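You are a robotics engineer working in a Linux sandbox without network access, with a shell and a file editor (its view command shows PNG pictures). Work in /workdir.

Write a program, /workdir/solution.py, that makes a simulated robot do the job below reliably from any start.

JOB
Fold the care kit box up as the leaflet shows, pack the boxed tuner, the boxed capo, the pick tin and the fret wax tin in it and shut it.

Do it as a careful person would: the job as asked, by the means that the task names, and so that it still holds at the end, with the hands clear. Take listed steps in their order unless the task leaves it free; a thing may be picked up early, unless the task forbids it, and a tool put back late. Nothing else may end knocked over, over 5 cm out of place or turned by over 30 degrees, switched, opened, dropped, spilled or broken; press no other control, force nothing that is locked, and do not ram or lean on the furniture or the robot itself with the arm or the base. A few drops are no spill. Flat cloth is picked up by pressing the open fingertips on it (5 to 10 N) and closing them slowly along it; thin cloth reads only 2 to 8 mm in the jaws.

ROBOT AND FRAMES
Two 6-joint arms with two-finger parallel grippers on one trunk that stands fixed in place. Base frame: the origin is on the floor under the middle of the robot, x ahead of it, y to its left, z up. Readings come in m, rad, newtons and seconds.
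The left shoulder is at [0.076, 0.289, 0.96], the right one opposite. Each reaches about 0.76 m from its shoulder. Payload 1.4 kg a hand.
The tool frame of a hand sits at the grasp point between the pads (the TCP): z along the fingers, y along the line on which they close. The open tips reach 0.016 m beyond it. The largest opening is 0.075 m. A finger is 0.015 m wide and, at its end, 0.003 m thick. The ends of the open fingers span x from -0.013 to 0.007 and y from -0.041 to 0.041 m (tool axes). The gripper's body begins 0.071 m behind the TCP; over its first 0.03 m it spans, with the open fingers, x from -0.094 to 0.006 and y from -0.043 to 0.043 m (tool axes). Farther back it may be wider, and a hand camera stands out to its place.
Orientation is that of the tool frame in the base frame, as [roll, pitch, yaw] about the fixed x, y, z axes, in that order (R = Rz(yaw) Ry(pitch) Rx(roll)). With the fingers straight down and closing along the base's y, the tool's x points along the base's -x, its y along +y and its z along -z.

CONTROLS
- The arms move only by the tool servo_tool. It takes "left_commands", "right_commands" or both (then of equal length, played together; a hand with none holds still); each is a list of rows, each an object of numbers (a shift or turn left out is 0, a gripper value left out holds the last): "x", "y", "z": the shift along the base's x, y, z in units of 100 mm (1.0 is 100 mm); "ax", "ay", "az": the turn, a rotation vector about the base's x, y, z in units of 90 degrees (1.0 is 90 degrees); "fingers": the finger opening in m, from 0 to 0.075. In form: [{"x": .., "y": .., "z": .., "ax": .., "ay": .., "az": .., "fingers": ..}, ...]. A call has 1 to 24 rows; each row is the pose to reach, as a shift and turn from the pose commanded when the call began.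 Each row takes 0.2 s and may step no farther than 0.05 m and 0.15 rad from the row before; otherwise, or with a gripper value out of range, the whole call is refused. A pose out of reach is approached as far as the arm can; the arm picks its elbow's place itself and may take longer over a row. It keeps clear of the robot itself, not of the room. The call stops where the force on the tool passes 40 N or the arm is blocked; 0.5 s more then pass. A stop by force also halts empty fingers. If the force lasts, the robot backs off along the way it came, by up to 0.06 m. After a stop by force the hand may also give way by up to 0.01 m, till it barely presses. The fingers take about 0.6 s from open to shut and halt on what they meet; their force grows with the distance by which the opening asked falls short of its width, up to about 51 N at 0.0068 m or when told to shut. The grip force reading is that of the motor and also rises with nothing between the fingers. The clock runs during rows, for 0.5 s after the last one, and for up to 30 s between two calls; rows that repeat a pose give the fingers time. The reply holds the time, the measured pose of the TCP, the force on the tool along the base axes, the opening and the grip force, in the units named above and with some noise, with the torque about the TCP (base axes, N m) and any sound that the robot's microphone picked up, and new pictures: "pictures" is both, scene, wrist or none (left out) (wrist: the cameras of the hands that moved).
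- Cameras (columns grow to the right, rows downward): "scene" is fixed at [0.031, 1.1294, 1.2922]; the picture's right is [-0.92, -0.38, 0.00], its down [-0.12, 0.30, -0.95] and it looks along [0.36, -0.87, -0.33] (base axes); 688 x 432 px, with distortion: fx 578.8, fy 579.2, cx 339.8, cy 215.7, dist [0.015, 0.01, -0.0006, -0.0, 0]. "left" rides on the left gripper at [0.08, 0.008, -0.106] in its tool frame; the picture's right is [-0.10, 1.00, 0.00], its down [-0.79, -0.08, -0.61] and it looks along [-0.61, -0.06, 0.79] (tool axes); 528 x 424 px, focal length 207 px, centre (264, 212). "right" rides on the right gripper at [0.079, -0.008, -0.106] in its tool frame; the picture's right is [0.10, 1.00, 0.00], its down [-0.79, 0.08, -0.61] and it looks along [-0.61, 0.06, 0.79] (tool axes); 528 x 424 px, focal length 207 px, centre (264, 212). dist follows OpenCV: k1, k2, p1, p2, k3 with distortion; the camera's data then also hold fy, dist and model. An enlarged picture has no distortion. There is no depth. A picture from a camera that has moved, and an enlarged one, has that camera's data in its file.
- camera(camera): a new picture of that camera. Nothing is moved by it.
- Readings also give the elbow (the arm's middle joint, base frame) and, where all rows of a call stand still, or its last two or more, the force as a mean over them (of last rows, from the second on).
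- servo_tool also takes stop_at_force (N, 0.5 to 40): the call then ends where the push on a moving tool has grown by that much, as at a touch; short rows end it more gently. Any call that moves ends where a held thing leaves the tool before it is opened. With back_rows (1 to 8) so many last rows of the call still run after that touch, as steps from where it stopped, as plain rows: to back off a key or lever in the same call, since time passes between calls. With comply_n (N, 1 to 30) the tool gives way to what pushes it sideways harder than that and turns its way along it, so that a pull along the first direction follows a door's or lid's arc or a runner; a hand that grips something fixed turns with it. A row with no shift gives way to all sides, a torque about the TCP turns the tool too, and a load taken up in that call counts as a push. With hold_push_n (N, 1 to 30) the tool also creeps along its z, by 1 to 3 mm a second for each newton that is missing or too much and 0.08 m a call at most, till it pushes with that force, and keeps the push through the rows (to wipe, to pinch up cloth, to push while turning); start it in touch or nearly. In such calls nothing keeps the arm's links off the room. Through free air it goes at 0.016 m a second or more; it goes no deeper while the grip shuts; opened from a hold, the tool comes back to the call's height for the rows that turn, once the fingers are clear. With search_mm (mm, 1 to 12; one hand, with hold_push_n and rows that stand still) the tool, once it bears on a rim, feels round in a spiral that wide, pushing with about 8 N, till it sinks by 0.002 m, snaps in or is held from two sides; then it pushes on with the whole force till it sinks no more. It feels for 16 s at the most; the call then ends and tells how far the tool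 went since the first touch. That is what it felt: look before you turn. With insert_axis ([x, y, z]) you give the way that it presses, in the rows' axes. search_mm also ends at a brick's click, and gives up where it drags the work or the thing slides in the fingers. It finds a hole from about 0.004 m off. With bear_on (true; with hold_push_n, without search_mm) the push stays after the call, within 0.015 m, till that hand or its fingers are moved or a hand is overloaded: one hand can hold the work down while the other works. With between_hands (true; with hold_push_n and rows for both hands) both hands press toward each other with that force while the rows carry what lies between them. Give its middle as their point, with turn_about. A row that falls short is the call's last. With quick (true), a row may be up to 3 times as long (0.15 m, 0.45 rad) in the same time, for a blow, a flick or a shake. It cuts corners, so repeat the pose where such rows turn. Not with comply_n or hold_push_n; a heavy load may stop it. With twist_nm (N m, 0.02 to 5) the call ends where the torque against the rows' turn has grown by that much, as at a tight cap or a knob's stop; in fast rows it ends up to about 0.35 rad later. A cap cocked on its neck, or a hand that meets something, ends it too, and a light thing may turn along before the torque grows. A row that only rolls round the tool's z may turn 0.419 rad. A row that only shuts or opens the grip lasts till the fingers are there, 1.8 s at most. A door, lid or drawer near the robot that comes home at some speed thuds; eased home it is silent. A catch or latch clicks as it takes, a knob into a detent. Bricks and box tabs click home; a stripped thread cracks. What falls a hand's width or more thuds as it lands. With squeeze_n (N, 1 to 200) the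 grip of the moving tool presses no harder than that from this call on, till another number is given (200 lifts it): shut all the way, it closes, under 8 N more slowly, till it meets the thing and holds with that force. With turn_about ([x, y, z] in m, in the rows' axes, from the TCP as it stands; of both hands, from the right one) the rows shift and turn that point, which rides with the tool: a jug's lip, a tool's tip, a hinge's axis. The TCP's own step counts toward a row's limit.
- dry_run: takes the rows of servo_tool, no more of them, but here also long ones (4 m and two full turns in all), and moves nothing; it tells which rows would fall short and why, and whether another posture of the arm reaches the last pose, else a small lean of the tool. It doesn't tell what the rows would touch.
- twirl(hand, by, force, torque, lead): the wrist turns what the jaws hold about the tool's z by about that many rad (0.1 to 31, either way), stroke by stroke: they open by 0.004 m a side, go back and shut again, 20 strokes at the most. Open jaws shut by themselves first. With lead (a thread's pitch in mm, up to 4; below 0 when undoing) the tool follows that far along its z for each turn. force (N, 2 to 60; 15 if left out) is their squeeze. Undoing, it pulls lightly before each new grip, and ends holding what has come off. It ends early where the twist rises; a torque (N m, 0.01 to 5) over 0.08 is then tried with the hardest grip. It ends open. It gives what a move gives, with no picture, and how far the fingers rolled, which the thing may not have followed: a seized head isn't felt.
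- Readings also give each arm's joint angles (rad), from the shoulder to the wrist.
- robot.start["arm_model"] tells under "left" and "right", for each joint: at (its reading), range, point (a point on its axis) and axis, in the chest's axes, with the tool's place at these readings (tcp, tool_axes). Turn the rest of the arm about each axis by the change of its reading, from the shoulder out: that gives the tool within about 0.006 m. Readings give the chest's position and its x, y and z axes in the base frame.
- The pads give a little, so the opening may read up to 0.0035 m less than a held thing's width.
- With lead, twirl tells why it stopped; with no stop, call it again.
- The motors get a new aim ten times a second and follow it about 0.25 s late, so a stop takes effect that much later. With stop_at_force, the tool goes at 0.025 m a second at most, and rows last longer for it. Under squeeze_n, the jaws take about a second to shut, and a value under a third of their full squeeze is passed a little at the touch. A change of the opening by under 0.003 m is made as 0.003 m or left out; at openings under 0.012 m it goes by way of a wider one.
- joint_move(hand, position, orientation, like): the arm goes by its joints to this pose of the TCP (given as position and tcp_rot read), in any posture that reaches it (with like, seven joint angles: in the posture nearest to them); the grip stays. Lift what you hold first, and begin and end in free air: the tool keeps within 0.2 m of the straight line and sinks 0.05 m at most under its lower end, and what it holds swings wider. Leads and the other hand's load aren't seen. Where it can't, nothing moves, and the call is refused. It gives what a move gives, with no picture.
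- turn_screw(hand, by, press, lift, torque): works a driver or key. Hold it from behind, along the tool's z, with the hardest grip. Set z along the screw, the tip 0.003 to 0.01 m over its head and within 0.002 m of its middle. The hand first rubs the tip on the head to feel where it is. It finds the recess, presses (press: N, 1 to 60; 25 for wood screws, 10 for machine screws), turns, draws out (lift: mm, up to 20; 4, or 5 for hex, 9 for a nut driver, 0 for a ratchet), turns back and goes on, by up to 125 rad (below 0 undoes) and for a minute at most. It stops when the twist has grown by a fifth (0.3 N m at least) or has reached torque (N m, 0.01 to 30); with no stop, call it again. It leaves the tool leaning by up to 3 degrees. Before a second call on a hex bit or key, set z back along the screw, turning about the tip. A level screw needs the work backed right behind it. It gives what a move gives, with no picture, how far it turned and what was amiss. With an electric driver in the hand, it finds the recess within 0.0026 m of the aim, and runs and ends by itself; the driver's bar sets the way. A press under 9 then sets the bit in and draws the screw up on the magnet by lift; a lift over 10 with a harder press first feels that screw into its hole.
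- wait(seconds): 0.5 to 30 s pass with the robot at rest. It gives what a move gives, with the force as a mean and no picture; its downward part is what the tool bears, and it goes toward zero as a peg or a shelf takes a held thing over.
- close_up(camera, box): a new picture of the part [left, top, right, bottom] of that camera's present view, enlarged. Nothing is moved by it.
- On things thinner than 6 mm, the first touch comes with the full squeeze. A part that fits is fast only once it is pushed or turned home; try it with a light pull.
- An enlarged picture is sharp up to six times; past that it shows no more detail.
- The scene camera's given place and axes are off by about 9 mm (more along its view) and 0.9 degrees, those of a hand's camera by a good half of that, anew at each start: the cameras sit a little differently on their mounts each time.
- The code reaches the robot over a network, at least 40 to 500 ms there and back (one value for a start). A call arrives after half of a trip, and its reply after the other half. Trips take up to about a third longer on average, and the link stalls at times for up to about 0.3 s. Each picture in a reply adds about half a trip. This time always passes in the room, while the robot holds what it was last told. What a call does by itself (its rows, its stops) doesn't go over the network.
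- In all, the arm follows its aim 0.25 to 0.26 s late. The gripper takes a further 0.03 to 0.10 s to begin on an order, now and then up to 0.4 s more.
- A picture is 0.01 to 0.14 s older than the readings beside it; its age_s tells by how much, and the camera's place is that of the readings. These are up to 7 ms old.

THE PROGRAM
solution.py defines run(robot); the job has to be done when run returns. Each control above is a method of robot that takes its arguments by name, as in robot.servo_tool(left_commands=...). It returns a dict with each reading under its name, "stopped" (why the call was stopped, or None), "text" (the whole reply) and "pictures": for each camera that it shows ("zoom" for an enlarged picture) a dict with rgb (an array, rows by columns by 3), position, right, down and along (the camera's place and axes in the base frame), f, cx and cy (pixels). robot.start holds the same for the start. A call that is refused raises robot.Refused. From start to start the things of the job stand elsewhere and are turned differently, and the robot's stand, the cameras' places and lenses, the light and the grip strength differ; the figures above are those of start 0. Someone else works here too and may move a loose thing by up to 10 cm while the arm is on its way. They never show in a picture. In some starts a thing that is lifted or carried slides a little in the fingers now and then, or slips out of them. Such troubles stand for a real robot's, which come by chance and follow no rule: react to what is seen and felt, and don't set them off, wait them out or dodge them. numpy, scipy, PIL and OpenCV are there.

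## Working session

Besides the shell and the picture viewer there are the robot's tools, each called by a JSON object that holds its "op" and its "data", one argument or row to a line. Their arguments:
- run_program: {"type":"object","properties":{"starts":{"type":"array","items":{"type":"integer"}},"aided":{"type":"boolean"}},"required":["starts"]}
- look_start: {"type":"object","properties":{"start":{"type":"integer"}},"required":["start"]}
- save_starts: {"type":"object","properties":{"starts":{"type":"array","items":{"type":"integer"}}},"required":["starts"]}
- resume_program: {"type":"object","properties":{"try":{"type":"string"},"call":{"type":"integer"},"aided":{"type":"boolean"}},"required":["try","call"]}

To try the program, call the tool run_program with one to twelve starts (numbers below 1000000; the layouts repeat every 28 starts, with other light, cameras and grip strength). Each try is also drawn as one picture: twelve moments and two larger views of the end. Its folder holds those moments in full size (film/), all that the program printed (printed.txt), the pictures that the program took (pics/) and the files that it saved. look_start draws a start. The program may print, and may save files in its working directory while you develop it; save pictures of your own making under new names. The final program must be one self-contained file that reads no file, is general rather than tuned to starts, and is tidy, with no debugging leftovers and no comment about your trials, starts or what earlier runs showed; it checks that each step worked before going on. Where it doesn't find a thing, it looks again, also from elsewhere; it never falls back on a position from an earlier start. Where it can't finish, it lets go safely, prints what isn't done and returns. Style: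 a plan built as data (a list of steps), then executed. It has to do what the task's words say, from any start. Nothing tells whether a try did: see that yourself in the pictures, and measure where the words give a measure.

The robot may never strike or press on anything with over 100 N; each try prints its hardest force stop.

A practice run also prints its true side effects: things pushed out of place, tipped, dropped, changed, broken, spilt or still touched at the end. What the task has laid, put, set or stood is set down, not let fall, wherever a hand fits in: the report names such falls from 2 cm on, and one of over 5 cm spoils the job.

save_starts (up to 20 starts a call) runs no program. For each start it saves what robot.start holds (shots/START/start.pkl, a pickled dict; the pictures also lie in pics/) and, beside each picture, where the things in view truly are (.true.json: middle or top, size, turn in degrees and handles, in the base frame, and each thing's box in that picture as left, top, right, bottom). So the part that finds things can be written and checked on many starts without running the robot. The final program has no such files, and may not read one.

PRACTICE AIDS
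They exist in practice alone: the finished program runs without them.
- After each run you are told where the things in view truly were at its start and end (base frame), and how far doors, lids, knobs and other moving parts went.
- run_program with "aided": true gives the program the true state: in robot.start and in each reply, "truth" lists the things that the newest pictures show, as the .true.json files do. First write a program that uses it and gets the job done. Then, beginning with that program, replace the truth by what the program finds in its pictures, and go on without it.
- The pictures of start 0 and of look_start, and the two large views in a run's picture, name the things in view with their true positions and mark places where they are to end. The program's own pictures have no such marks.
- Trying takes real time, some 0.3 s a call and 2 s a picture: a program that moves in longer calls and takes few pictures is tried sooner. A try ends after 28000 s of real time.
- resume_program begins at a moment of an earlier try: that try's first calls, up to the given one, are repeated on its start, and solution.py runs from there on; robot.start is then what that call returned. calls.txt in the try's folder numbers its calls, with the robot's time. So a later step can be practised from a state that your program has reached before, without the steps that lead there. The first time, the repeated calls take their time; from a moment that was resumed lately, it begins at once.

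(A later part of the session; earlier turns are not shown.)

```bash
cd /workdir && cat src/f_fold.py
```

```text
Flap=namedtuple('Flap','width inner crease alongs spots top rest')
SIDE_ALONGS=[('left',35),('right',-35)]
WING_ALONGS=[('right',-215),('left',-200)]
FLAPS={'N':Flap(0.048,0.021,0.147,SIDE_ALONGS,[('base',x,y) for x in(45,25,0) for y in(-50,50)],133,78),
       'F':Flap(0.048,0.021,0.147,SIDE_ALONGS,[('base',x,y) for x in(-55,-30,0) for y in(-50,50)],133,78),
       'I':Flap(0.0454,0.015,0.16,[('left',-22),('left',22)],[],0,0),
       'NW':Flap(0.04,0.025,0.13,WING_ALONGS,[('L',30,-140),('L',0,-140),('B',0,-115)],156,93),
       'FW':Flap(0.04,0.025,0.13,WING_ALONGS,[('L',-30,-140),('L',0,-140),('B',0,-115)],156,93),
       'LF':Flap(0.04,0.025,0.155,[('right',-10),('right',15)],[('L',0,-150),('L',0,-135)],106,63)}
DWELL=8
STARTED=17
Work=namedtuple('Work','cost hand goals how')
def cheapest(job,works):
    """The cheapest of the ways to work that its hand can reach."""
    for work in sorted(works,key=lambda w:w.cost):
        if job.reaches(work.hand,*work.goals): return work
    raise Trouble('it is out of reach')
def holds(job,h,spots,shapes):
    """Ways for a fingertip to press on one of the spots while the card takes these shapes: cost, goal and the arm's balls."""
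    s=SIDE[h]; found=[]
    for rank,(name,x,y) in enumerate(spots):
        R,t=job.frames()[name]; point=t+R@vec(x/1000,y/1000,HALF)
        for yaw,lean_x,lean_y in corners((-90,-45,0,45,90),(-20,0,15),(0,15,30,42)):
            goal=tip_goal(point,job.axes(-s*yaw,lean_x,s*lean_y)); balls,margin=arm_balls(h,goal)
            if job.slack(balls,margin)>0 and job.reaches(h,goal.raised(0.05)):
                room=min(card_gap(balls[balls[:,2]>point[2]+0.008],frames) for frames in shapes)
                if room>0.004: found.append((rank*4+np.hypot(lean_x,lean_y)/3-min(room,0.012)*1000,goal,balls))
    return sorted(found,key=lambda hold:hold[0])
def paired(job,works,spots,shapes):
    """The cheapest of the ways to work, with a hold for the other hand that keeps clear of it."""
    options={}; pairs=[]
    for work in sorted(works,key=lambda w:w.cost):
        h=work.hand
        if pairs and work.cost>min(pair[0] for pair in pairs)+12: break
        if not job.reaches(h,*work.goals): continue
        if h not in options: options[h]=holds(job,OTHER[h],spots,shapes)
        swept=np.concatenate([arm_balls(h,goal)[0] for goal in work.goals])
        pairs+=itertools.islice(((work.cost+cost,work,hold) for cost,hold,balls in options[h] if ball_gap(swept,balls)>0.033),1)
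    if not pairs: raise Trouble('the two hands cannot reach it together')
    return min(pairs,key=lambda pair:pair[0])[1:]
def press(rig,h,goal,wanted):
    """Touches down on a goal and presses till the readings tell the wanted force; gives the push that this takes."""
    push=wanted/2; rig.move(**{h:[goal.raised(-0.005),goal.but(force=-Z*push)]},step=0.008)
    for _ in range(2):
        if rig.force(h)<wanted-2: push+=(wanted-rig.force(h))*0.75; rig.move(**{h:goal.but(force=-Z*push)},step=0.008)
    return push
def bear_down(job,h,hold,wanted=27):
    job.travel(h,hold.raised(0.008)); press(job.rig,h,hold,wanted)
def approach(job,h,goal):
    """Takes a hand to a goal above the box, and makes sure from there that the box has stayed in its place."""
    job.park(OTHER[h]); job.travel(h,goal); job.rig.move(**{h:goal},look=True); before=job.place; job.confirm(h)
    return job.t-vec(*before[:2],job.t[2])
def stances(job,name,alongs):
    """Ways to stand with the jaws across a flap: cost, hand, swing, the hand's axes and the outer finger."""
    for rank,(h,along) in enumerate(alongs):
        swing=Swing(job.frames(),name,along)
        for finger in(1,-1):
            across=unit(swing.out*[1,1,0])*finger; upright=np.array([np.cross(across,-Z),across,-Z]).T
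            for lean in(0,12,-12,22,-22,32,-32):
                R=turn(swing.out,lean)@upright
                yield rank*2+abs(lean)+np.linalg.norm(rotvec(R@DOWN))*3,h,swing,R,finger
def station(job,name):
    """The box's place for work on its near side ('out', wholly on the board) or on its far side ('home', in reach)."""
    board=job.board; x,y,_=board.local(vec(0.402,0.03,0)); y=np.clip(y,-0.06,0.18); x=np.clip(x,-0.115,0.015)
    if name=='out': x=max(x,-0.018)
    return vec(*(board.t+board.R@vec(x,y,0))[:2],board.yaw)
def slide(job,name):
    """Slides the box to a station under a fingertip of each hand."""
    rig=job.rig; x,y,yaw=target=station(job,name)
    def there(): return np.all(np.abs(job.place-target)<(0.009,0.015,2.5))
    if there(): return True
    shift,twist=vec(x,y,job.t[2])+X*0.006*np.tanh((x-job.t[0])/0.005),turn(Z,yaw-job.place[2]); paths={}
    def moved(goal): return goal.but(p=shift+twist@(goal.p-job.t),R=twist@goal.R)
    for h,spots in(('right',[('L',0,-200),('L',0,-170),('L',0,-140)]),('left',[('base',0,y) for y in(25,0,-25)])):
        others=[arm_balls(OTHER[h],path[1])[0] for path in paths.values()]
        works=[Work(cost,h,[moved(goal),moved(goal).raised(0.06)],goal) for cost,goal,balls in holds(job,h,spots,[job.frames()]) if all(ball_gap(balls,other)>0.035 for other in others)]
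        a=cheapest(job,works).how; b=moved(a); pull=(b.p-a.p)*min(3/np.linalg.norm(b.p-a.p),300)
        paths[h]=[a.raised(0.008),a.raised(-0.005),a.but(force=-Z*9),a.but(force=pull-Z*9),b.but(force=pull-Z*9)]
    approach(job,'left',paths['left'][0].raised(0.07)); job.travel('right',paths['right'][0]); job.travel('left',paths['left'][0])
    rig.move(**{h:path[1:] for h,path in paths.items()},step=0.01,hold=0)
    rig.follow(loose=Z,**{h:path[-1] for h,path in paths.items()})
    rig.move(**{h:[Goal(*rig.pose(h),0).raised(height) for height in(0.004,0.06)] for h in paths},step=0.02)
    job.put_box(*target); job.inspect()
    return there()
def rock(job,name):
    """Lifts a low flap: one finger bears on the card, the other grips the flap's edge, and the hand rocks."""
    rig=job.rig; width,inner=FLAPS[name][:2]; rest=max(0,job.angles[name]); span=inner+width*cos(rest); wide=min(OPEN,span+0.007)
    def stand(swing,R,finger,tilt,opening,push=0):
        return tip_goal(swing.origin-swing.out*inner+Z*HALF,turn(swing.axis,tilt)@R,opening,-finger,-Z*push)
    def clear(h,goal):
        balls=arm_balls(h,goal)[0]
        return card_gap(balls[balls[:,2]>BOARD_Z+0.03],job.frames())>-0.009
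    works=[Work(cost-top*1.5,h,[stand(*how,-2.5,wide).raised(0.06),stand(*how,-2.5,wide),stand(*how,top,span-0.01)],(how,top))
           for cost,h,*how in stances(job,name,FLAPS[name].alongs) for top in vec(27,30,34)+5*(name=='I')]
    _,h,goals,(how,top)=cheapest(job,[work for work in works if all(clear(work.hand,goal) for goal in work.goals)])
    how[0].origin=how[0].origin+approach(job,h,goals[0]); both=finger_end(how[1],0.025,-how[2]); path=[]
    rig.move(**{h:stand(*how,-2.5,wide).raised(0.004)}); rig.settle(h); push=press(rig,h,stand(*how,-2.5,wide).but(at=both),29)
    rig.move(**{h:stand(*how,-2.5,span,push).but(at=both,opening=span-0.012)},squeeze=22,hold=3)
    for tilt in np.linspace(0,top,6)[1:]:
        rise=(width*sin(rest+3)+inner*sin(tilt))/width; gap=inner*cos(tilt)+width*np.sqrt(max(0,1-rise**2))-0.003
        path.append(stand(*how,tilt,gap,push).but(opening=gap-0.009))
    rig.move(**{h:path},hold=8); free=stand(*how,top,OPEN,push*0.7)
    rig.move(**{h:[free,free,free.raised(0.003),stand(*how,0,OPEN).raised(0.06)]},squeeze=200)
    job.angles[name]=rest/2+20; job.inspect(name)
def pry(job,name):
    """Starts a flat flap on its crease, so that a finger can get at its edge."""
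    if job.angles[name]<STARTED: rock(job,name)
    return job.angles[name]>=STARTED
def fold_over(job,name):
    """Pushes a started flap over its crease while the other hand holds the card down."""
    rig=job.rig; width,_,crease,alongs,spots,top,wanted=FLAPS[name]; rest=job.angles[name]
    if rest>wanted-9: return True
    if rest<STARTED-4: return pry(job,name) and fold_over(job,name)
    def route(swing,R,finger):
        R=turn(swing.axis,-7)@R; radius=width-0.012
        def on_edge(a):
            force=swing.way(a)*(0.019*crease*(a-rest/2)/width+0.3)-swing.ray(a)*np.interp(a,(35,60),(7,0))
            return tip_goal(swing.back(a,width)-Z*min(0.012,width*sin(rest)-0.002),R,0.06,finger,force)
        def on_face(a): return tip_goal(swing.back(a,radius),R,0.06,finger,swing.way(a)*(0.013*crease*a/radius)+swing.ray(a)*np.interp(a,(100,150),(0,3.5)))
        beside=on_edge(rest).eased().shifted(swing.out*0.007)
        return [beside.raised(0.045),beside]+[on_edge(a) for a in np.linspace(rest,85,8)]+[on_face(a) for a in np.linspace(95,top,6)]
    works=[Work(cost,h,[path[0].raised(0.02),path[1],path[9],path[-1]],path) for cost,h,*how in stances(job,name,alongs) for path in[route(*how)]]
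    (_,h,_,path),hold=paired(job,works,spots,[job.frames(**{name:a}) for a in(rest,90,top)])
    shift=approach(job,h,path[0]); path=[goal.shifted(shift) for goal in path]; bear_down(job,OTHER[h],hold)
    rig.move(**{h:path[1:10]},step=0.008,hold=0)
    if all(rig.follow(within=0.005,**{h:goal}) for goal in path[10:]): rig.wait(DWELL)
    rig.move(**{h:[goal.eased() for goal in path[:-8:-1]]+[path[-7].raised(0.04)]})
    job.angles[name]=wanted; job.park(OTHER[h]); job.inspect(name)
    if job.angles[name]<30: rock(job,name)
    return job.angles[name]>wanted-9
class Contact:
    """A spot on the card that a fingertip pushes one way with some force, and the card's shape at that moment."""
    def __init__(self,point,way,push,frames): self.point,self.way,self.push,self.frames=point,way,push,frames
    def leading(self,R,opening,finger,up=0.0):
        """The spot of the finger, so far above its end, that goes first; finger 0 stands for the closed pair."""
        u=np.tanh(5*self.way@R); back,thick=0.011+0.77*up,0.003+0.21*up
        return vec((0.005-back)/2+u[0]*(0.005+back)/2,finger*(opening+thick)/2+u[1]*thick*(1-abs(finger)/2),TIP-up)
    def goal(self,R,opening,finger):
        at=self.leading(R,opening,finger)
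        return Goal(self.point-R@at,R,opening,self.way*self.push,at)
    def usable(self,job,h,name,R,opening,finger):
        """Whether the fingertip, and nothing else of the arm, would touch the card."""
        if (self.leading(R,opening,finger)-self.leading(R,opening,finger,0.03))@(self.way@R)<-0.0015: return False
        balls,margin=arm_balls(h,self.goal(R,opening,finger)); n=len(FINGER)
        idle=np.delete(balls,np.arange(n*(finger<0),n*(1+(finger<=0))),0)
        return job.slack(balls,margin)>0 and card_gap(balls,self.frames,[name])>0.003 and card_gap(idle,{name:self.frames[name]})>0.005
def search_axes(h,usable,stages):
    """The cost and the hand's axes at each stage of a stroke, with the least leaning and turning; None if there are none."""
    grid=corners(np.arange(-135,136,22.5),(-30,-20,-10,0,10,20),SIDE[h]*vec(-10,0,10,20,30,40))
    axes=np.array([hand_axes(*g) for g in grid]); lean=np.hypot(grid[:,1],grid[:,2])/2/stages
    turns=np.degrees(np.arccos(np.clip((np.einsum('aij,bij->ab',axes,axes)-1)/2,-1,1)))
    queue=sorted((cost,(i,)) for i,cost in enumerate(lean)); seen=set()
    while queue:
        cost,route=heapq.heappop(queue); k,i=len(route)-1,route[-1]
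        if (k,i) in seen: continue
        seen.add((k,i))
        if not usable(k,axes[i]): continue
        if k==stages-1: return cost,axes[list(route)]
        for j in np.flatnonzero(turns[i]<33):
            if (k+1,j) not in seen: heapq.heappush(queue,(cost+lean[j]+turns[i,j]**2/400,route+(j,)))
    return None
def fold_ear(job,name):
    """Sweeps an ear round with a fingertip while the other hand holds the card down."""
    rig=job.rig; side=name[0]; rest=job.angles[name]; sx,sy=np.sign(PANELS[name].outline[0,:2]); radius,top=0.042,135
    if rest>68: return True
    def contact(a,off=0.0):
        frames=job.frames(**{name:a,side:np.interp(a,(60,130),(88,78))}); swing=Swing(frames,name,sx*104)
        return Contact(swing.back(a,radius)-swing.way(a)*off,swing.way(a),0 if off else 0.001*(a-rest)/radius+0.5,frames)
    def beside(R,opening,finger): return contact(rest,0.012+0.046*cos(job.angles[side])).goal(R,0.06*abs(finger),finger)
    keys=np.linspace(rest,top,6); contacts=[contact(a) for a in keys]; works=[]
    for h,how in itertools.product(SIDE,((0,0),(0.034,1),(0.034,-1))):
        found=search_axes(h,lambda k,R:contacts[k].usable(job,h,name,R,*how) and (k or job.reaches(h,beside(R,*how))),len(keys))
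        if found:
            goals=[c.goal(R,*how) for c,R in zip(contacts,found[1])]
            works.append(Work((SIDE[h]!=sy)*10+found[0],h,[goals[0].raised(0.06),*goals],(found[1],*how)))
    spots=[('L',-20,-170),('L',-20,-240)] if sy>0 else [('W',-20,105),('L',-20,-250),('LF',-20,-290)]
    (_,h,_,(axes,*how)),hold=paired(job,works,spots,[job.frames(**{name:a}) for a in(rest,90,top)])
    between=Slerp(keys,Rotation.from_matrix(axes))
    def goal(a,off=0.0): return contact(a,off).goal(between(a).as_matrix(),*how)
    approach(job,h,beside(axes[0],*how).raised(0.05)); bear_down(job,OTHER[h],hold)
    rig.move(**{h:[beside(axes[0],*how),goal(rest,0.012)]+[goal(a) for a in np.linspace(rest,top,16)]},step=0.012,hold=0); rig.wait(DWELL)
    back=[goal(a,0.006) for a in np.linspace(top,max(rest,top/2),5)]; rig.move(**{h:back+[back[-1].raised(0.07)]})
    job.angles.update({name:82,side:70}); job.park(OTHER[h]); job.inspect(side,name)
    return job.angles[name]>68
def set_upright(job,name):
    """Closes the jaws over a side wall, which stands it up straight."""
    rig=job.rig
    if job.angles[name]>76: return True
    def stand(swing,R,opening,out=0.0): return tip_goal(swing.origin+swing.out*out+Z*0.012,turn(swing.axis,3)@R,opening)
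    works=[Work(cost,h,[stand(s,R,0.05,0.01).raised(0.06),stand(s,R,0.05)],(s,R)) for cost,h,s,R,_ in stances(job,name,[('left',15),('right',-15)])]
    _,h,goals,how=cheapest(job,[work for work in works if card_gap(arm_balls(work.hand,work.goals[1])[0],job.frames(),[name])>0.003])
    how[0].origin=how[0].origin+approach(job,h,goals[0])
    rig.move(**{h:stand(*how,0.05,0.01)},step=0.02,hold=0); rig.move(**{h:[stand(*how,0.03)]+[stand(*how,0.004)]*2},squeeze=22,hold=3); rig.wait(DWELL)
    rig.move(**{h:[stand(*how,0.04)]*3+[stand(*how,0.04).raised(0.08)]},squeeze=200)
    job.angles[name]=79; job.inspect(name)
    return job.angles[name]>73
LOCKED={'W':90,'T':80,'I':99,'F':89,'N':89,'FF':90,'NF':90}
def roll_front(job):
    """Rolls the front wall up and over the ears with one finger; the other finger then presses its tabs home."""
    rig=job.rig; h='left'; wide=0.065; ahead=job.R[:,1]; now=[job.angles[name] for name in'WTI']; sides={name:job.angles[name] for name in('F','N','FF','NF')}
    if sum(now)>255: return True
    def on_inner(wall,top,inner,push,lean,yaw=0,opening=0.0):
        swing=Swing(job.frames(W=wall,T=top,I=inner),'I',-20); slope=wall+top+inner
        point=swing.back(inner,0.0454)-swing.ray(inner+max(0,72-slope))*0.012; point[2]=max(point[2],BOARD_Z+0.003)
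        R=turn(Z,yaw)@job.axes(0,0,lean); at=vec(0.005,-opening/2-0.003*(slope<190),TIP)
        return Goal(point-R@at,R,opening,swing.way(inner+max(0,55-slope))*push,at)
    def on_top(y,z,yaw,out,down):
        R=turn(Z,yaw)@job.axes(0,0,-28); at=vec(-0.003,wide/2,TIP)
        return Goal(job.at(37,y,z)-R@at,R,wide,ahead*out-Z*down,at)
    curl=[on_inner(0,0,0,0,40).shifted(ahead*d) for d in(0.012,-0.008)]+[on_inner(*k) for k in((0,12,12,5,36),(0,18,18,4,28),(2,22,30,4,22),(4,23,44,4,20))]
    rise=[on_inner(*k) for k in((6,23,58,4,20),(22,23,56,4,19),(40,22,54,3,15),(58,22,52,3,10),(72,22,55,3,6),(74,23,68,4,3),(76,23,84,5,0)) if sum(k[:3])>sum(now)]
    if sum(now)>45: curl=[on_inner(*now,0,np.interp(sum(now),(45,150),(25,8))).shifted(ahead*0.02)]
    tuck=[on_inner(*k) for k in((78,23,86,5,-10,-25),(79,23,88,5,-18,-45,0.02),(80,23,92,5,-24,-52,0.042),(82,23,98,5,-28,-55,wide),(86,22,112,5,-28,-56,wide),(88,22,120,5,-28,-60,wide))]
    press=[on_top(*k) for k in((79,56,-61,3.7,4),(79,54,-62,3.7,7),(79,54,-65,3,12),(78,54,-69,2,16),(77,53,-73,1,18),(75,52,-77,0,20),(73,50,-81,0,21),(71,49,-85,0,22),(70,48,-88,0,24))]
    hold=paired(job,[Work(0,h,[curl[0].raised(0.05),curl[0],*rise],None)],[('base',x,y) for y in(-20,-35,-50) for x in(0,20,-20)],[job.frames()])[1]
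    later=paired(job,[Work(0,h,[*tuck,press[-1]],None)],[('L',-20,-170),('L',-20,-240)],[job.frames()])[1]
    approach(job,h,curl[0].raised(0.05)); bear_down(job,'right',hold); rig.move(left=curl,step=0.01,hold=0)
    rising=all(rig.follow(left=goal) for goal in rise)
    rig.move(right=hold.backed(0.09)); bear_down(job,'right',later,15); rig.heard=''
    if rising and all(rig.follow(left=goal) for goal in tuck):
        for goal in press:
            if not rig.follow(left=goal,limit=34,loose=Z) or rig.heard.count('click')>1: break
        rig.wait(2); back=[goal.raised(0.004) for goal in tuck[:2:-1]]; rig.move(left=back,step=0.008,hold=0)
    rig.move(left=rig.goal[h].raised(0.07),step=0.02); sprung={'W':52,'T':20,'I':72,**sides}
    job.angles.update(LOCKED if 'click' in rig.heard else sprung); job.park('right'); job.inspect('W','T','I',guesses=(LOCKED,sprung,{'W':20,'T':15,'I':40,**sides}))
    return sum(job.angles[name] for name in'WTI')>255
def start_back(job):
    """Pinches a wing lightly and lifts the lid by it, which breaks the back wall's crease."""
    rig=job.rig; h='right'; top=55; rest=job.angles['B']
    if rest>14: return True
    def pinch(name,finger,lean,back,opening=0.0):
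        R,t=job.frames(B=back)[name]; outward=PANELS[name].outward; point=t+R@(outward*0.11+vec(0,-0.232,0))
        across=R[:,2]*finger*outward[0]; fingers=turn(job.R[:,0],-lean-back*0.55)@-Z; fingers=unit(fingers-across*(fingers@across))
        return Goal(point-fingers*0.004,np.array([np.cross(across,fingers),across,fingers]).T,opening)
    works=[Work(abs(how[2]+10)+(how[0]=='FW')*3,h,[pinch(*how,rest,0.03).backed(0.05),pinch(*how,rest,0.03),pinch(*how,top,0.03)],how) for how in itertools.product(('NW','FW'),(1,-1),(-10,-20,0))]
    works=[work for work in works if all(card_gap(arm_balls(h,goal)[0],job.frames(B=a),[work.how[0]])>0.003 for goal,a in zip(work.goals[1:],(rest,top)))]
    (_,_,goals,how),hold=paired(job,works,[('base',0,-10),('base',0,20)],[job.frames()])
    approach(job,h,goals[0]); bear_down(job,'left',hold,15)
    rig.move(right=pinch(*how,rest,0.03),step=0.02); rig.move(right=pinch(*how,rest),squeeze=8,hold=6)
    rig.move(right=[pinch(*how,a) for a in np.linspace(rest,top,8)],step=0.02); rig.wait(DWELL)
    rig.move(right=[pinch(*how,a) for a in np.linspace(top,top*0.45,4)],step=0.02); free=pinch(*how,top*0.45,0.03)
    rig.move(right=[free]*4+[free.backed(0.06)],squeeze=200)
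    job.angles['B']=20; job.park('left'); job.inspect('B')
    return job.angles['B']>14
def behind_lid(job,back,lid,push,radius=0.143):
    """The goal at which the right hand's closed fingers push the lid's outer face."""
    slope=back+lid; swing=Swing(job.frames(B=back,L=lid),'L',0); lean=np.interp(slope,(25,60,90),(42,32,22))
    point=swing.back(lid,radius)-swing.ray(lid+max(0,100-lean-slope))*0.016; R=job.axes(0,0,-lean); at=vec(-0.003,0.003*(slope<170),TIP)
    return Goal(point-R@at,R,0.0,swing.way(lid)*push,at)
def raise_back(job):
    """Pushes the lid up from behind till the back wall stands, and lets it spring back half way."""
    rig=job.rig; back,lid=job.angles['B'],job.angles['L']
    if back>36: return True
    hold=paired(job,[Work(0,'right',[behind_lid(job,a,lid,0) for a in(back,60,90)],None)],[('base',0,-10),('base',0,20),('base',0,40)],[job.frames(B=a) for a in(back,92)])[1]
    approach(job,'right',behind_lid(job,back-8,lid,0).backed(0.045).raised(0.05)); bear_down(job,'left',hold,15)
    start=behind_lid(job,back-8,lid,0); path=[behind_lid(job,a,lid+8,1.5) for a in np.linspace(back,90,8)]
    rig.move(right=[start.backed(0.045),start]+path,step=0.02); rig.follow(right=path[-1]); rig.wait(DWELL)
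    away=[behind_lid(job,a,lid,0) for a in np.linspace(90,42,5)]; rig.move(right=away+[away[-1].backed(0.06)],step=0.02)
    job.angles['B']=45; job.park('right','left'); job.inspect('B')
    return job.angles['B']>36
SHUT={'B':88,'L':93,'LF':87}
def shut(job):
    """Lowers the lid, bends its flap in behind the front wall and presses it home; a finger keeps the box from sliding."""
    rig=job.rig; back,lid,rest=(job.angles[name] for name in('B','L','LF')); ahead=job.R[:,1]
    def is_shut(): return job.angles['B']>82 and job.angles['B']+job.angles['L']>174
    if is_shut(): return True
    def stop(s,height,push=0.0,gap=0.0):
        R=job.axes(0,0,38*s); at=vec(-0.003,-s*0.003,TIP)
        return Goal(job.at(0,s*(78+gap),height)-R@at,R,0.0,-s*ahead*push,at)
    def astride(lid,lean,opening,down,push=0.0):
        R=job.axes(0,0,lean); at=vec(-0.003,-opening/2,TIP)
        return Goal(Swing(job.frames(B=90),'L',0).back(lid,0.121)-R@at,R,opening,-Z*down-ahead*push,at)
    def cage(lid,flap):
        frames=job.frames(B=90,L=lid); span=Swing(frames,'L',0).back(lid,0.121)-Swing(frames,'LF',0).back(flap,0.024)
        return astride(lid,np.degrees(np.arcsin(unit(span)[2])),np.linalg.norm(span),1.5,max(0,flap-rest)*0.1)
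    approach(job,'left',stop(1,60,gap=25)); rig.move(left=[stop(1,22,gap=15),stop(1,22,gap=2)],step=0.02)
    keys=[(a,lid+4,1.5,0.143) for a in np.linspace(back,70,3) if lid<10]+[(80,12,2,0.12),(90,15,2,0.11),(90,30,2,0.1),(90,45,2,0.09),(90,58,2,0.085),(90,66,2,0.085)]
    start=behind_lid(job,back-8,lid,0,0.143 if lid<10 else 0.1); job.travel('right',start.backed(0.045).raised(0.05))
    rig.move(right=[start.backed(0.045),start]+[behind_lid(job,*k) for k in keys if k[0]+k[1]>back+lid],step=0.015)
    rig.follow(left=stop(1,22,1,gap=2),right=behind_lid(job,90,69,2,0.085)); job.angles.update(B=89,L=68)
    beside=astride(69,20,0.065,0).shifted(Z*0.02+ahead*0.055)
    rig.move(left=[stop(1,22,gap=15).backed(0.05),beside],step=0.02,hold=2,look=True); job.measure([rig.view('left')],('L',),({},{}))
    rig.move(left=[astride(69,20,0.065,0).shifted(Z*0.02+ahead*0.005),astride(68,20,0.065,1)],step=0.01)
    rig.move(right=[rig.goal['right'].backed(0.04),stop(-1,90,gap=30),stop(-1,38,gap=20),stop(-1,38,gap=3)],step=0.02); rig.follow(right=stop(-1,38,1))
    for key in((67,65),(66,80),(66,95),(66,108),(72,108),(78,104)):
        goal=cage(*key); rig.follow(left=goal,right=stop(-1,38,-goal.force@ahead))
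    for key in((81,25),(85,8),(89,-8),(92,-10)): rig.follow(left=astride(*key,0.03,3),right=stop(-1,38,1))
    rig.wait(DWELL); rig.move(right=[stop(-1,38,gap=20),stop(-1,100,gap=30)],step=0.02)
    rig.move(left=[rig.goal['left'].raised(height) for height in(0.008,0.05)],step=0.01)
    job.angles.update(SHUT); job.park('right'); job.inspect('B','L','LF',guesses=(SHUT,{'B':81,'L':61,'LF':0},{'B':48,'L':54,'LF':65}))
    return is_shut()
```

```bash
cd /workdir && cat src/g_pack.py src/h_plan.py; cat mk sm lg; cat dev/dbg.py
```

```text
SLOTS={'boxed tuner':(-37,26),'boxed capo':(37,28),'pick tin':(-35,-34),'fret wax tin':(35,-34)}
PAD=vec(-0.004,0,TIP-0.007)
Load=namedtuple('Load','hand solid good origin grasp')
Grip=namedtuple('Grip','cost hand goal width pitch across')
def grip_axes(yaw,lean,tilt=0):
    """The hand's axes with the jaws' line turned by yaw and tilted, and the wrist leaning about that line."""
    return turn(Z,yaw)@turn(X,tilt)@turn(Y,lean)@DOWN
def holding(job,h,point,R,opening):
    """The goal that has a point between the pads, drawn back as far as the fingers must be to stay off the ground."""
    goal=Goal(point-R@PAD,R,opening,at=PAD); balls=arm_balls(h,goal)[0][:2*len(FINGER)+len(PALM)]
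    floor=job.board.level(balls[:,:3],0.004)+2*HALF*PANELS['base'].covers((balls[:,:3]-job.t)@job.R)
    return goal.backed(max(0,0.0025-np.min(balls[:,2]-balls[:,3]-floor))/-R[2,2])
def fits(job,h,goal,good,room=0.002):
    """Whether a hand can come down to a goal at a good, and go up again, without touching anything else."""
    frames=job.frames()
    for g in(goal,goal.raised(0.025),goal.raised(0.065)):
        balls,margin=arm_balls(h,g)
        if job.slack(balls,margin,good)<0 or card_gap(balls[balls[:,2]>BOARD_Z+0.009],frames)<room: return False
    return True
def grips(job,good,hands=SIDE):
    """Ways to take a good: with its width between the jaws, how far the fingers pitch from its down, and which axis is across."""
    normal=good.R[:,2]*np.sign(good.R[2,2]+1e-9); lines=[]
    if not good.round: lines=[(good.R[:,k],k) for k in(0,1)]
    elif normal[2]>0.5: lines=[(unit(np.cross(normal,turn(Z,a)@X)),1) for a in range(0,180,15)]
    else: lines=[(unit(np.cross(normal,Z)),1)]
    for (line,k),sign in itertools.product(lines,(1,-1)):
        line=line*sign; slope=np.degrees(np.arcsin(line[2])); width=2*good.half[k]
        if abs(slope)>35: continue
        for h,lean,lack in itertools.product(hands,(0,-12,12,-24,24,-36,34),(0,-9,9,-18,18)):
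            R=grip_axes(heading(line)-90,lean,slope+lack)
            if inverse(h,good.p-R@PAD+Z*0.065,R)[1]<0.12: continue
            pitch=np.degrees(np.arctan2(normal@R[:,0],-normal@R[:,2]))
            cost=abs(lean)/4+abs(slope)/2+lack**2/12+25*(width>0.055)+abs(inverse(h,good.p,R)[0][5])*2+abs(good.p[1]-0.3*SIDE[h])*30
            yield Grip(cost,h,Goal(good.p-R@PAD,R,OPEN),width,pitch,k)
def usable_grip(job,good,grip):
    """The grip with the widest opening that has room at the good; None if none has."""
    for spare in(0.026,0.012):
        goal=holding(job,grip.hand,good.p,grip.goal.R,min(OPEN,grip.width+spare))
        if goal.gap(grip.goal)[0]<0.008 and fits(job,grip.hand,goal,good): return grip._replace(goal=goal)
    return None
def put_downs(job,good,grip,spot,yaws):
    """Ways to set a gripped good down flat at a spot, with the jaws' line at one of the yaws: cost and goal."""
    found=[]
    for yaw,lack in itertools.product(yaws,(0,-11,11,-22,22)):
        lean=(grip.pitch+90)%180-90+lack
        for lean in(lean,lean-180*np.sign(lean)):
            if -40<lean<36:
                R=grip_axes(yaw,lean); point=spot+Z*(good.half[2]+good.radius*sin(abs(lack)))
                found.append((abs(lean)/4+lack**2/6+abs(inverse(grip.hand,point,R)[0][5])*2,point,R))
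    for cost,point,R in sorted(found,key=lambda f:f[0]):
        goal=Goal(point-R@(grip.goal.R.T@(good.p-grip.goal.p)),R,grip.width+0.008,at=PAD)
        if fits(job,grip.hand,goal,good): return cost,goal
    return None
def best_carry(job,good,places,hands=SIDE):
    """The cheapest grip and goal for taking a good to one of the places (cost, spot, axes of the spot or None)."""
    best=None
    for grip in sorted(grips(job,good,hands),key=lambda g:g.cost):
        if best and grip.cost>best[0]-places[0][0]: break
        grip=usable_grip(job,good,grip)
        for price,spot,yaw in places if grip else():
            if best and grip.cost+price>best[0]: break
            yaws=range(0,360,30) if yaw is None or good.round else [yaw+90*(1-grip.across)+half for half in(0,180)]
            found=put_downs(job,good,grip,spot,yaws)
            if found and (not best or grip.cost+price+found[0]<best[0]): best=(grip.cost+price+found[0],grip,found[1],spot)
    return best
def carry(job,good,places):
    """Picks a good up and sets it down at one of the places."""
    rig=job.rig; hands=SIDE
    for _ in range(5):
        plan=best_carry(job,good,places(),hands) or best_carry(job,good,places())
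        if not plan: raise Trouble(f'no hand can move the {good.name}')
        _,grip,down,spot=plan; h=grip.hand; hands=[h]; above=grip.goal.raised(0.055).but(opening=OPEN); before,points=good.p,good.points()
        if not job.spot(job.view_from(h,above),good,before): job.seek(good)
        elif cdist(points,good.points()).min(1).max()<0.012: break
    else: raise Trouble(f'the {good.name} does not stay in its place')
    same=min(grips(job,good,hands),key=lambda g:g.goal.gap(grip.goal)[1])
    at=holding(job,h,good.p,grip.goal.R if good.round else same.goal.R,grip.goal.opening)
    rig.move(**{h:[at.raised(0.04),at.raised(0.008)]},step=0.02); rig.settle(h); rig.move(**{h:at},step=0.01,hold=0)
    closed=at.but(opening=0.0); rig.move(**{h:closed},squeeze=22,hold=4)
    def held(): return -0.007<rig.opening(h)-grip.width<0.005
    if not held():
        rig.move(**{h:[at,at,at.raised(0.06)]},squeeze=200)
        raise Trouble(f'the {good.name} is not between the fingers')
    job.load=Load(h,(good.points()-at.p)@at.R,good,good.p,at); good.p=None; rig.carrying=True; down=down.but(opening=0.0)
    try:
        job.travel(h,down.raised(0.012))
        if not held(): raise Trouble(f'the {good.name} has slipped out of the fingers')
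        rig.settle(h); rig.move(**{h:down},step=0.006,hold=2)
    except Trouble:
        if not held(): job.load=None; good.p=vec(*rig.pose(h)[0][:2],BOARD_Z+good.half[2])
        raise
    finally: rig.carrying=False
    job.load=None; good.p=spot+Z*good.half[2]; good.R=turn(Z,heading(down.R[:,1])-90*grip.across); free=down.but(opening=grip.width+0.008)
    rig.move(**{h:[free]*4+[free.raised(0.065)]},step=0.015,squeeze=200,hold=0)
    if not job.spot(job.view_from(h,free.raised(0.07).but(opening=OPEN)),good,good.p): job.seek(good)
def put_back(job):
    """Sets the held good down again where it was taken."""
    rig=job.rig; h,_,good,p,goal=job.load
    job.travel(h,goal.but(opening=0.0).raised(0.01)); rig.move(**{h:goal.but(opening=0.0)},step=0.006)
    job.load=None; good.p=p; rig.move(**{h:[goal]*4+[goal.raised(0.06)]},squeeze=200)
def work_gap(job,points):
    """How far points lie from the ground that the blank and the fingers take up at its present place and its stations."""
    ground=np.concatenate([corners((-0.15,0.15),(-0.35,0.235),[0])@turn(Z,yaw).T+(x,y,0) for x,y,yaw in(job.place,station(job,'out'),station(job,'home'))])
    bounds=ConvexHull(ground[:,:2]).equations
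    return np.max(points[...,:2]@bounds[:,:2].T+bounds[:,2],-1)
def free_spots(job,good):
    """Level spots in easy reach and out of the way, the nearest first."""
    board=job.board; spots=corners(np.arange(0.28,0.52,0.02),np.arange(-0.6,0.61,0.015),[0]); beyond=board.beyond(spots); x,y,_=board.local(spots).T
    ok=((beyond<-good.radius-0.004)|(beyond>good.radius+0.02))&(np.abs(x)<0.14)&(np.abs(y)<0.5)&(work_gap(job,spots)>good.radius+0.008)
    for other in job.lying(good): ok&=np.linalg.norm(spots[:,:2]-other.p[:2],axis=1)>good.radius+other.radius+0.03
    spots[:,2]=board.level(spots); costs=np.linalg.norm(spots-good.p,axis=1)*60+np.hypot(spots[:,0]-0.36,np.abs(spots[:,1])-0.33)*80
    order=[k for k in np.argsort(costs) if ok[k]]
    return [(costs[k],spots[k],None) for k in order[:24:3]]
def clear_way(job):
    """Sets aside the goods that lie where the blank and the fingers have to go."""
    def in_the_way(): return sorted((good for good in job.lying() if work_gap(job,good.points()).min()<0),key=lambda good:-work_gap(job,good.p))
    for good in in_the_way(): carry(job,good,lambda:free_spots(job,good))
    return not in_the_way()
def is_packed(job,good):
    if good.p is None or abs(good.R[2,2])<0.95: return False
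    x,y,_=((good.points()-job.t)@job.R*1000).T; slot=job.at(*SLOTS[good.name])
    return np.abs(x).max()<75 and -64<y.min() and y.max()<57 and np.linalg.norm((good.p-slot)[:2])<0.009
def pack(job,name):
    """Puts a good in its place in the box, by way of a nearer spot where no one grip will do."""
    good=job.goods[name]
    if is_packed(job,good): return True
    def places(): return [(0,job.at(*SLOTS[name]),job.place[2])]+[(25+cost/4,spot,yaw) for cost,spot,yaw in free_spots(job,good)]
    if good.p is None: job.seek(good)
    carry(job,good,places)
    return is_packed(job,good)
def check_packing(job):
    """Looks into the box for all four goods, and packs again any that is not in its place."""
    view=job.glance(job.at(0,0,10),0.13,[])
    for good in job.goods.values():
        if not (view and job.spot(view,good,good.p)): job.seek(good)
    astray=[good for good in job.goods.values() if not is_packed(job,good)]
    for good in astray: pack(job,good.name)
    return not astray
Step=namedtuple('Step','what action arguments tries')
PLAN=[Step('find the blank',find_blank,(),3),
      Step('find the goods',find_goods,(),3),
      Step('clear the way',clear_way,(),5),
      Step('slide the blank out',slide,('out',),4),
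      Step('start the inner wall',pry,('I',),5),
      Step('start the near side',pry,('N',),5),
      Step('fold the near side up',fold_over,('N',),4),
      Step('slide the blank home',slide,('home',),4),
      Step('start the far side',pry,('F',),5),
      Step('fold the far side up',fold_over,('F',),4),
      Step('fold the far front ear in',fold_ear,('FF',),4),
      Step('fold the near front ear in',fold_ear,('NF',),4),
      Step('fold the far back ear in',fold_ear,('FB',),4),
      Step('fold the near back ear in',fold_ear,('NB',),4),
      Step('stand the far side up',set_upright,('F',),3),
      Step('stand the near side up',set_upright,('N',),3),
      Step('roll the front wall over',roll_front,(),5),
      Step('slide the box out',slide,('out',),4),
      Step('start the near wing',pry,('NW',),5),
      Step('fold the near wing up',fold_over,('NW',),4),
      Step('slide the box home',slide,('home',),4),
      Step('start the far wing',pry,('FW',),5),
      Step('fold the far wing up',fold_over,('FW',),4),
      Step('start the lid flap',pry,('LF',),5),
      Step('fold the lid flap up',fold_over,('LF',),4),
      Step('start the back wall',start_back,(),4),
      Step('raise the back wall',raise_back,(),4),
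      *(Step(f'pack the {name}',pack,(name,),7) for name in SLOTS),
      Step('check the packing',check_packing,(),4),
      Step('shut the lid',shut,(),4)]
def let_go(job):
    """Sets down what is held, takes the load off the card, and draws both hands back."""
    rig=job.rig
    if job.load: put_back(job)
    for h in SIDE:
        here=Goal(*rig.pose(h),min(OPEN,rig.opening(h)+0.01)); away=here.backed(0.02).raised(np.clip(0.86-here.p[2],0,0.06))
        if here.p[2]<0.95 and inverse(h,away.p,away.R)[1]>0.03: rig.move(**{h:[here,here,here.backed(0.02),away]},step=0.015,squeeze=200)
    job.park(*SIDE)
def carry_out(job,step):
    """Tries a step till its check passes; after a trouble the hands let go and the box is looked at anew."""
    troubled=False
    for _ in range(step.tries):
        try:
            if troubled:
                let_go(job)
                if job.board: job.inspect(*(name for name in step.arguments if name in PANELS))
            troubled=False
            if step.action(job,*step.arguments): return True
        except (Trouble,job.rig.robot.Refused) as trouble:
            print(f'{step.what}: {trouble}'); troubled=True
    return False
def run(robot):
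    job=Job(robot); left=list(itertools.dropwhile(lambda step:carry_out(job,step),PLAN))
    try: let_go(job)
    except (Trouble,robot.Refused) as trouble: print(f'the hands are not clear: {trouble}')
    print('Not done: '+', '.join(step.what for step in left) if left else 'The box is folded, packed and shut.')
#!/bin/bash
# mk "python line" [try step]: build the development solution.py; with try and step, the program's state before that step is put in
cd /workdir; cat src/*.py dev/dbg.py > solution.py; echo "$1" >> solution.py
if [ -n "$2" ]; then python3 - $2 $3 >> solution.py <<'P'
import sys,glob,pickle,base64,zlib
f=glob.glob(f'runs/{sys.argv[1]}*/mark_{sys.argv[2]}.z')[0]; b=open(f,'rb').read()
sys.stderr.write(f"resume {f.split('/')[1]} call {pickle.loads(zlib.decompress(b))['n']}\n")
print('RESUME=',repr(base64.b64encode(b).decode()))
P
fi
#!/bin/bash
# sm RUN : one line per step
python3 - $1 <<'P'
import sys,glob,re
for d in sorted(glob.glob(f'/workdir/runs/{sys.argv[1]}*')):
    print('==',d.split('/')[-1],end=''); 
    for l in open(d+'/log.txt'):
        l=l.rstrip()
        if l.startswith('    #') or ' confirm [' in l or ('spot' in l and 'False' in l): continue
        if re.match(r'\d+ \w',l): print(' |'+l.split()[0]+':',end='')
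        elif ' measure ' in l:
            w=l.split(); e=re.search(r'\[(.*?)\]',l).group(1); big=max(abs(int(x)) for x in e.split(','))>4
            print(' '+('' if w[2]=='True' else 'NOFIT ')+(f'[{e}]'.replace(' ','') if big else '')+(','.join(x for x in w if '=' in x) or '.')+('!@'+w[0] if 'WRONG' in l or big else ''),end='')
        elif ' spot ' in l:
            m=re.findall(r'\[(.*?)\]',l); e=max(abs(float(x)) for x in m[2].split()) if len(m)>2 else 0
            print(' s'+(f'({l.split()[0]} err {e:.0f})' if e>7 else ''),end='')
        else: print(' <'+l.strip()[:110]+'>',end='')
    print()
P
#!/bin/bash
# lg RUN [from step] : the log without the calls
for d in /workdir/runs/$1*; do echo "== $(basename $d)"; grep -v '^    #' $d/log.txt | grep -v ' confirm \[' | grep -v 'spot .* False' | cut -c1-150; done
import json,pickle,base64,sys,zlib,time,traceback
np.set_printoptions(precision=4,suppress=True,linewidth=200)
SHORT={'care kit box':'box','right front ear':'NF','left front ear':'FF','right back ear':'NB','left back ear':'FB','right side':'N','left side':'F','front wall':'W','wall top':'T','inner wall':'I','back wall':'B','lid':'L','lid flap':'LF','right lid wing':'NW','left lid wing':'FW'}
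def truth(r): return {SHORT.get(t['name'][13:],SHORT.get(t['name'],t['name'])):t for t in r.get('truth',[])}
CHEAT=False; STOP=None; LOG=open('log.txt','w')
def log(*a): print(*a,file=LOG,flush=True)
class Spy:
    def __init__(s,robot): s.r=robot; s.start=robot.start; s.Refused=robot.Refused; s.n=0; s.T=truth(robot.start); s.all=dict(s.T); s.top=0
    def __getattr__(s,k):
        def call(**a):
            r=getattr(s.r,k)(**a); s.n+=1; T=truth(r)
            if T: s.T=T; s.all.update(T)
            if 'left_contact_force' in r:
                F=[np.round(r[h+'_contact_force']).astype(int).tolist() for h in SIDE]
                log('    #',s.n,k[:5],*[f"{h[0]}{len(a[h+'_commands'])} {(np.array(r[h+'_position'])*1000).round().astype(int).tolist()} F{f} o{r[h+'_opening']*1000:.0f}" for h,f in zip(SIDE,F) if h+'_commands' in a],r.get('stopped') or '',r.get('heard',''))
            for key in r:
                if key not in s.start and key not in('stopped','text','pictures','truth') and not any(w in key for w in('joints allow','mean force','taken','stop')): log('  >>',s.n,key,str(r[key])[:150])
            return r
        return call
def pack_view(v): return dict(h=v.arm.h,rgb=v.rgb,mount=vars(v.mount),bent=v.bent,opening=v.opening,other=v.other,x=v.arm.x,tint=v.arm.board_tint)
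def draw(view,camera,frames):
    im=view.rgb[...,::-1].copy(); e=card_edges(camera,frames,view.hidden())
    for u in e.uv: cv2.circle(im,tuple(np.round(u).astype(int).tolist()),0,(255,0,255),-1)
    return im
class Dbg(Job):
    def __init__(s,robot):
        s.spy=Spy(robot); Job.__init__(s,s.spy); s.rig.job=s; s.first=0; s.off=None
        if 'RESUME' in globals():
            d=pickle.loads(zlib.decompress(base64.b64decode(RESUME))); s.spy.n=d['n']; s.first=globals().get('FIRST',d['k']); vars(s).update(d['job']); s.rig.command=d['command']; s.rig.trim=d['trim']
            for h in SIDE: vars(s.rig.arms[h]).update(d['arms'][h]); s.rig.goal[h]=Goal(**d['goal'][h]); s.sights[h]=(Camera(**d['sights'][h][0]),d['sights'][h][1])
            for n,(p,R) in d['goods'].items(): s.goods[n].p,s.goods[n].R=p,R
            s.board=Board(*d['board']); s.put_box(*s.place)
    def mark(s,k):
        if not s.board: return
        d=dict(k=k,n=s.spy.n,job=dict(place=s.place,angles=s.angles,off=s.off),command=s.rig.command,trim=s.rig.trim,arms={h:vars(s.rig.arms[h]) for h in SIDE},goal={h:vars(s.rig.goal[h]) for h in SIDE},
               sights={h:(vars(c),m) for h,(c,m) in s.sights.items()},goods={n:(g.p,g.R) for n,g in s.goods.items()},board=(*s.board.t[:2],s.board.yaw))
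        open(f'mark_{k}.z','wb').write(zlib.compress(pickle.dumps(d)))
    def local(s,p): return ((p-s.t)@s.R*1000-[0,0,1.5]).round(1)
    def box_error(s):
        b=s.spy.all.get('box')
        if not b: return None
        e=s.place-[*b['centre'][:2],b['yaw']%360-180]
        if s.off is None: s.off=e
        return ((e-s.off)*[1000,1000,1]).round().astype(int).tolist()
    def keep(s,kind,views,before,**more):
        pickle.dump(dict(kind=kind,views=[pack_view(v) for v in views],before=before,after=(s.place,dict(s.angles)),T=dict(s.spy.all),board=s.board and (*s.board.t[:2],s.board.yaw),goods={n:(g.p,g.R) for n,g in s.goods.items()},off=s.off,**more),open(f'keep_{s.spy.n:03d}_{kind}.pkl','wb'))
    def measure(s,views,names,guesses):
        before=(s.place,dict(s.angles)); t0=time.time(); ok=Job.measure(s,views,names,guesses); T=s.spy.all; s.keep('measure',views,before,names=names,guesses=guesses)
        wrong={n:T[n]['now'] for n in PANELS if n in T and abs(T[n]['now']-s.angles[n])>(6 if n not in('T','I') else 12)}
        log(' ',s.spy.n,'measure',ok,s.box_error(),*[f"{n}={s.angles[n]:.0f}"+(f"/{T[n]['now']:.0f}" if n in T else '') for n in PANELS if n in names or n in wrong],(s.place*[1000,1000,1]).round().tolist(),'WRONG'*bool(wrong))
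        cv2.imwrite(f'fit_{s.spy.n:03d}.jpg',np.hstack([draw(v,v.camera(),s.frames()) for v in views]))
        if CHEAT:
            s.angles.update(wrong)
            if not ok or np.abs(s.box_error()).max()>6: b=T['box']; s.put_box(*(s.off+[*b['centre'][:2],b['yaw']%360-180])); log('   pose cheated'); ok=True
        return ok
    def confirm(s,h):
        before=(s.place,dict(s.angles)); view=s.rig.view(h)
        try: Job.confirm(s,h); log(' ',s.spy.n,'confirm',((s.place-before[0])*[1000,1000,1]).round(1).tolist(),s.box_error())
        except Trouble:
            log(' ',s.spy.n,'confirm FAILED',s.box_error())
            if not CHEAT or np.abs(s.box_error()).max()>6: raise
        finally: s.keep('confirm',[view],before)
    def spot(s,view,good,near=None):
        before=good.p; ok=Job.spot(s,view,good,near); t=s.spy.all.get(good.name); s.keep('spot'+good.name[-5:].strip().replace(' ',''),[view],before,name=good.name,near=near)
        log(' ',s.spy.n,'spot',good.name,ok,*([(good.p*1000).round(),'box',s.local(good.p),f'tilt {np.degrees(np.arccos(abs(good.R[2,2]))):.0f}'] if ok else []),*([((good.p-t['centre'])*1000).round(),t['tilt']] if t and ok else []))
        return ok
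WATCH=None; real_move=Rig.move
def watched(s,step=0.035,hold=1,look=False,squeeze=None,**paths):
    if not WATCH or step>0.021 or look: return real_move(s,step,hold,look,squeeze,**paths)
    paths={h:g if isinstance(g,list) else [g] for h,g in paths.items()}; n=max(map(len,paths.values())); k=WATCH[1]; job=s.job
    for i in range(0,n,k):
        real_move(s,step,hold*(i+k>=n),False,squeeze,**{h:g[i:i+k] or g[-1:] for h,g in paths.items()})
        for h in paths:
            r=job.spy.camera(camera=h); cv2.imwrite(f'x_{job.spy.n:03d}.jpg',np.asarray(r['pictures'][h]['rgb'])[...,::-1]); T=job.spy.all; g=s.goal[h]; p,R=s.pose(h)
            log('   w',job.spy.n,h[0],*[f"{m}={T[m]['now']:.0f}" for m in WATCH[0].split() if m in T],'want',job.local(g.p+g.R@g.at).round(),'is',job.local(p+R@g.at).round(),np.round(s.reply[h+'_contact_force']),np.round(np.array(T['box']['centre'][:2])*1000))
Rig.move=watched; real_follow=Rig.follow; FWATCH=None
def followed(s,limit=20,within=0.003,loose=vec(0,0,0),**goals):
    ok=real_follow(s,limit,within,loose,**goals); job=s.job
    for h,g in goals.items():
        if FWATCH: r=job.spy.camera(camera=h); cv2.imwrite(f'x_{job.spy.n:03d}.jpg',np.asarray(r['pictures'][h]['rgb'])[...,::-1])
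        T=job.spy.all; p,R=s.pose(h)
        log('   f' if FWATCH or not ok else '    #f',job.spy.n,h[0],ok,*[f"{m}={T[m]['now']:.0f}" for m in (FWATCH or '').split() if m in T],'want',job.local(g.p+g.R@g.at).round(),'is',job.local(p+R@g.at).round(),np.round(s.reply[h+'_contact_force']),*([np.round(np.array(T['box']['centre'][:2])*1000),T['box']['yaw']] if FWATCH else []))
    return ok
Rig.follow=followed
real_carry_out=carry_out
def run(robot):
    job=Dbg(robot); t0=time.time(); out=[]
    for k,step in enumerate(PLAN):
        if k<job.first: continue
        job.mark(k)
        if k==STOP: break
        log(k,step.what,'call',job.spy.n,f'{time.time()-t0:.0f}s'); count=[0]
        def action(*a):
            count[0]+=1
            try: return step.action(*a)
            except Exception as e: log('  TROUBLE',job.spy.n,repr(e)); raise
        try: ok=real_carry_out(job,step._replace(action=action))
        except Exception: traceback.print_exc(); ok=False
        if count[0]>1: out.append(f'{step.what} x{count[0]}')
        if not ok: print('FAILED',k,step.what); break
    else: k+=1
    print('steps',k,'calls',job.spy.n,f'{time.time()-t0:.0f}s',out)
    try: let_go(job)
    except Exception as e: print('let go',e)
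```

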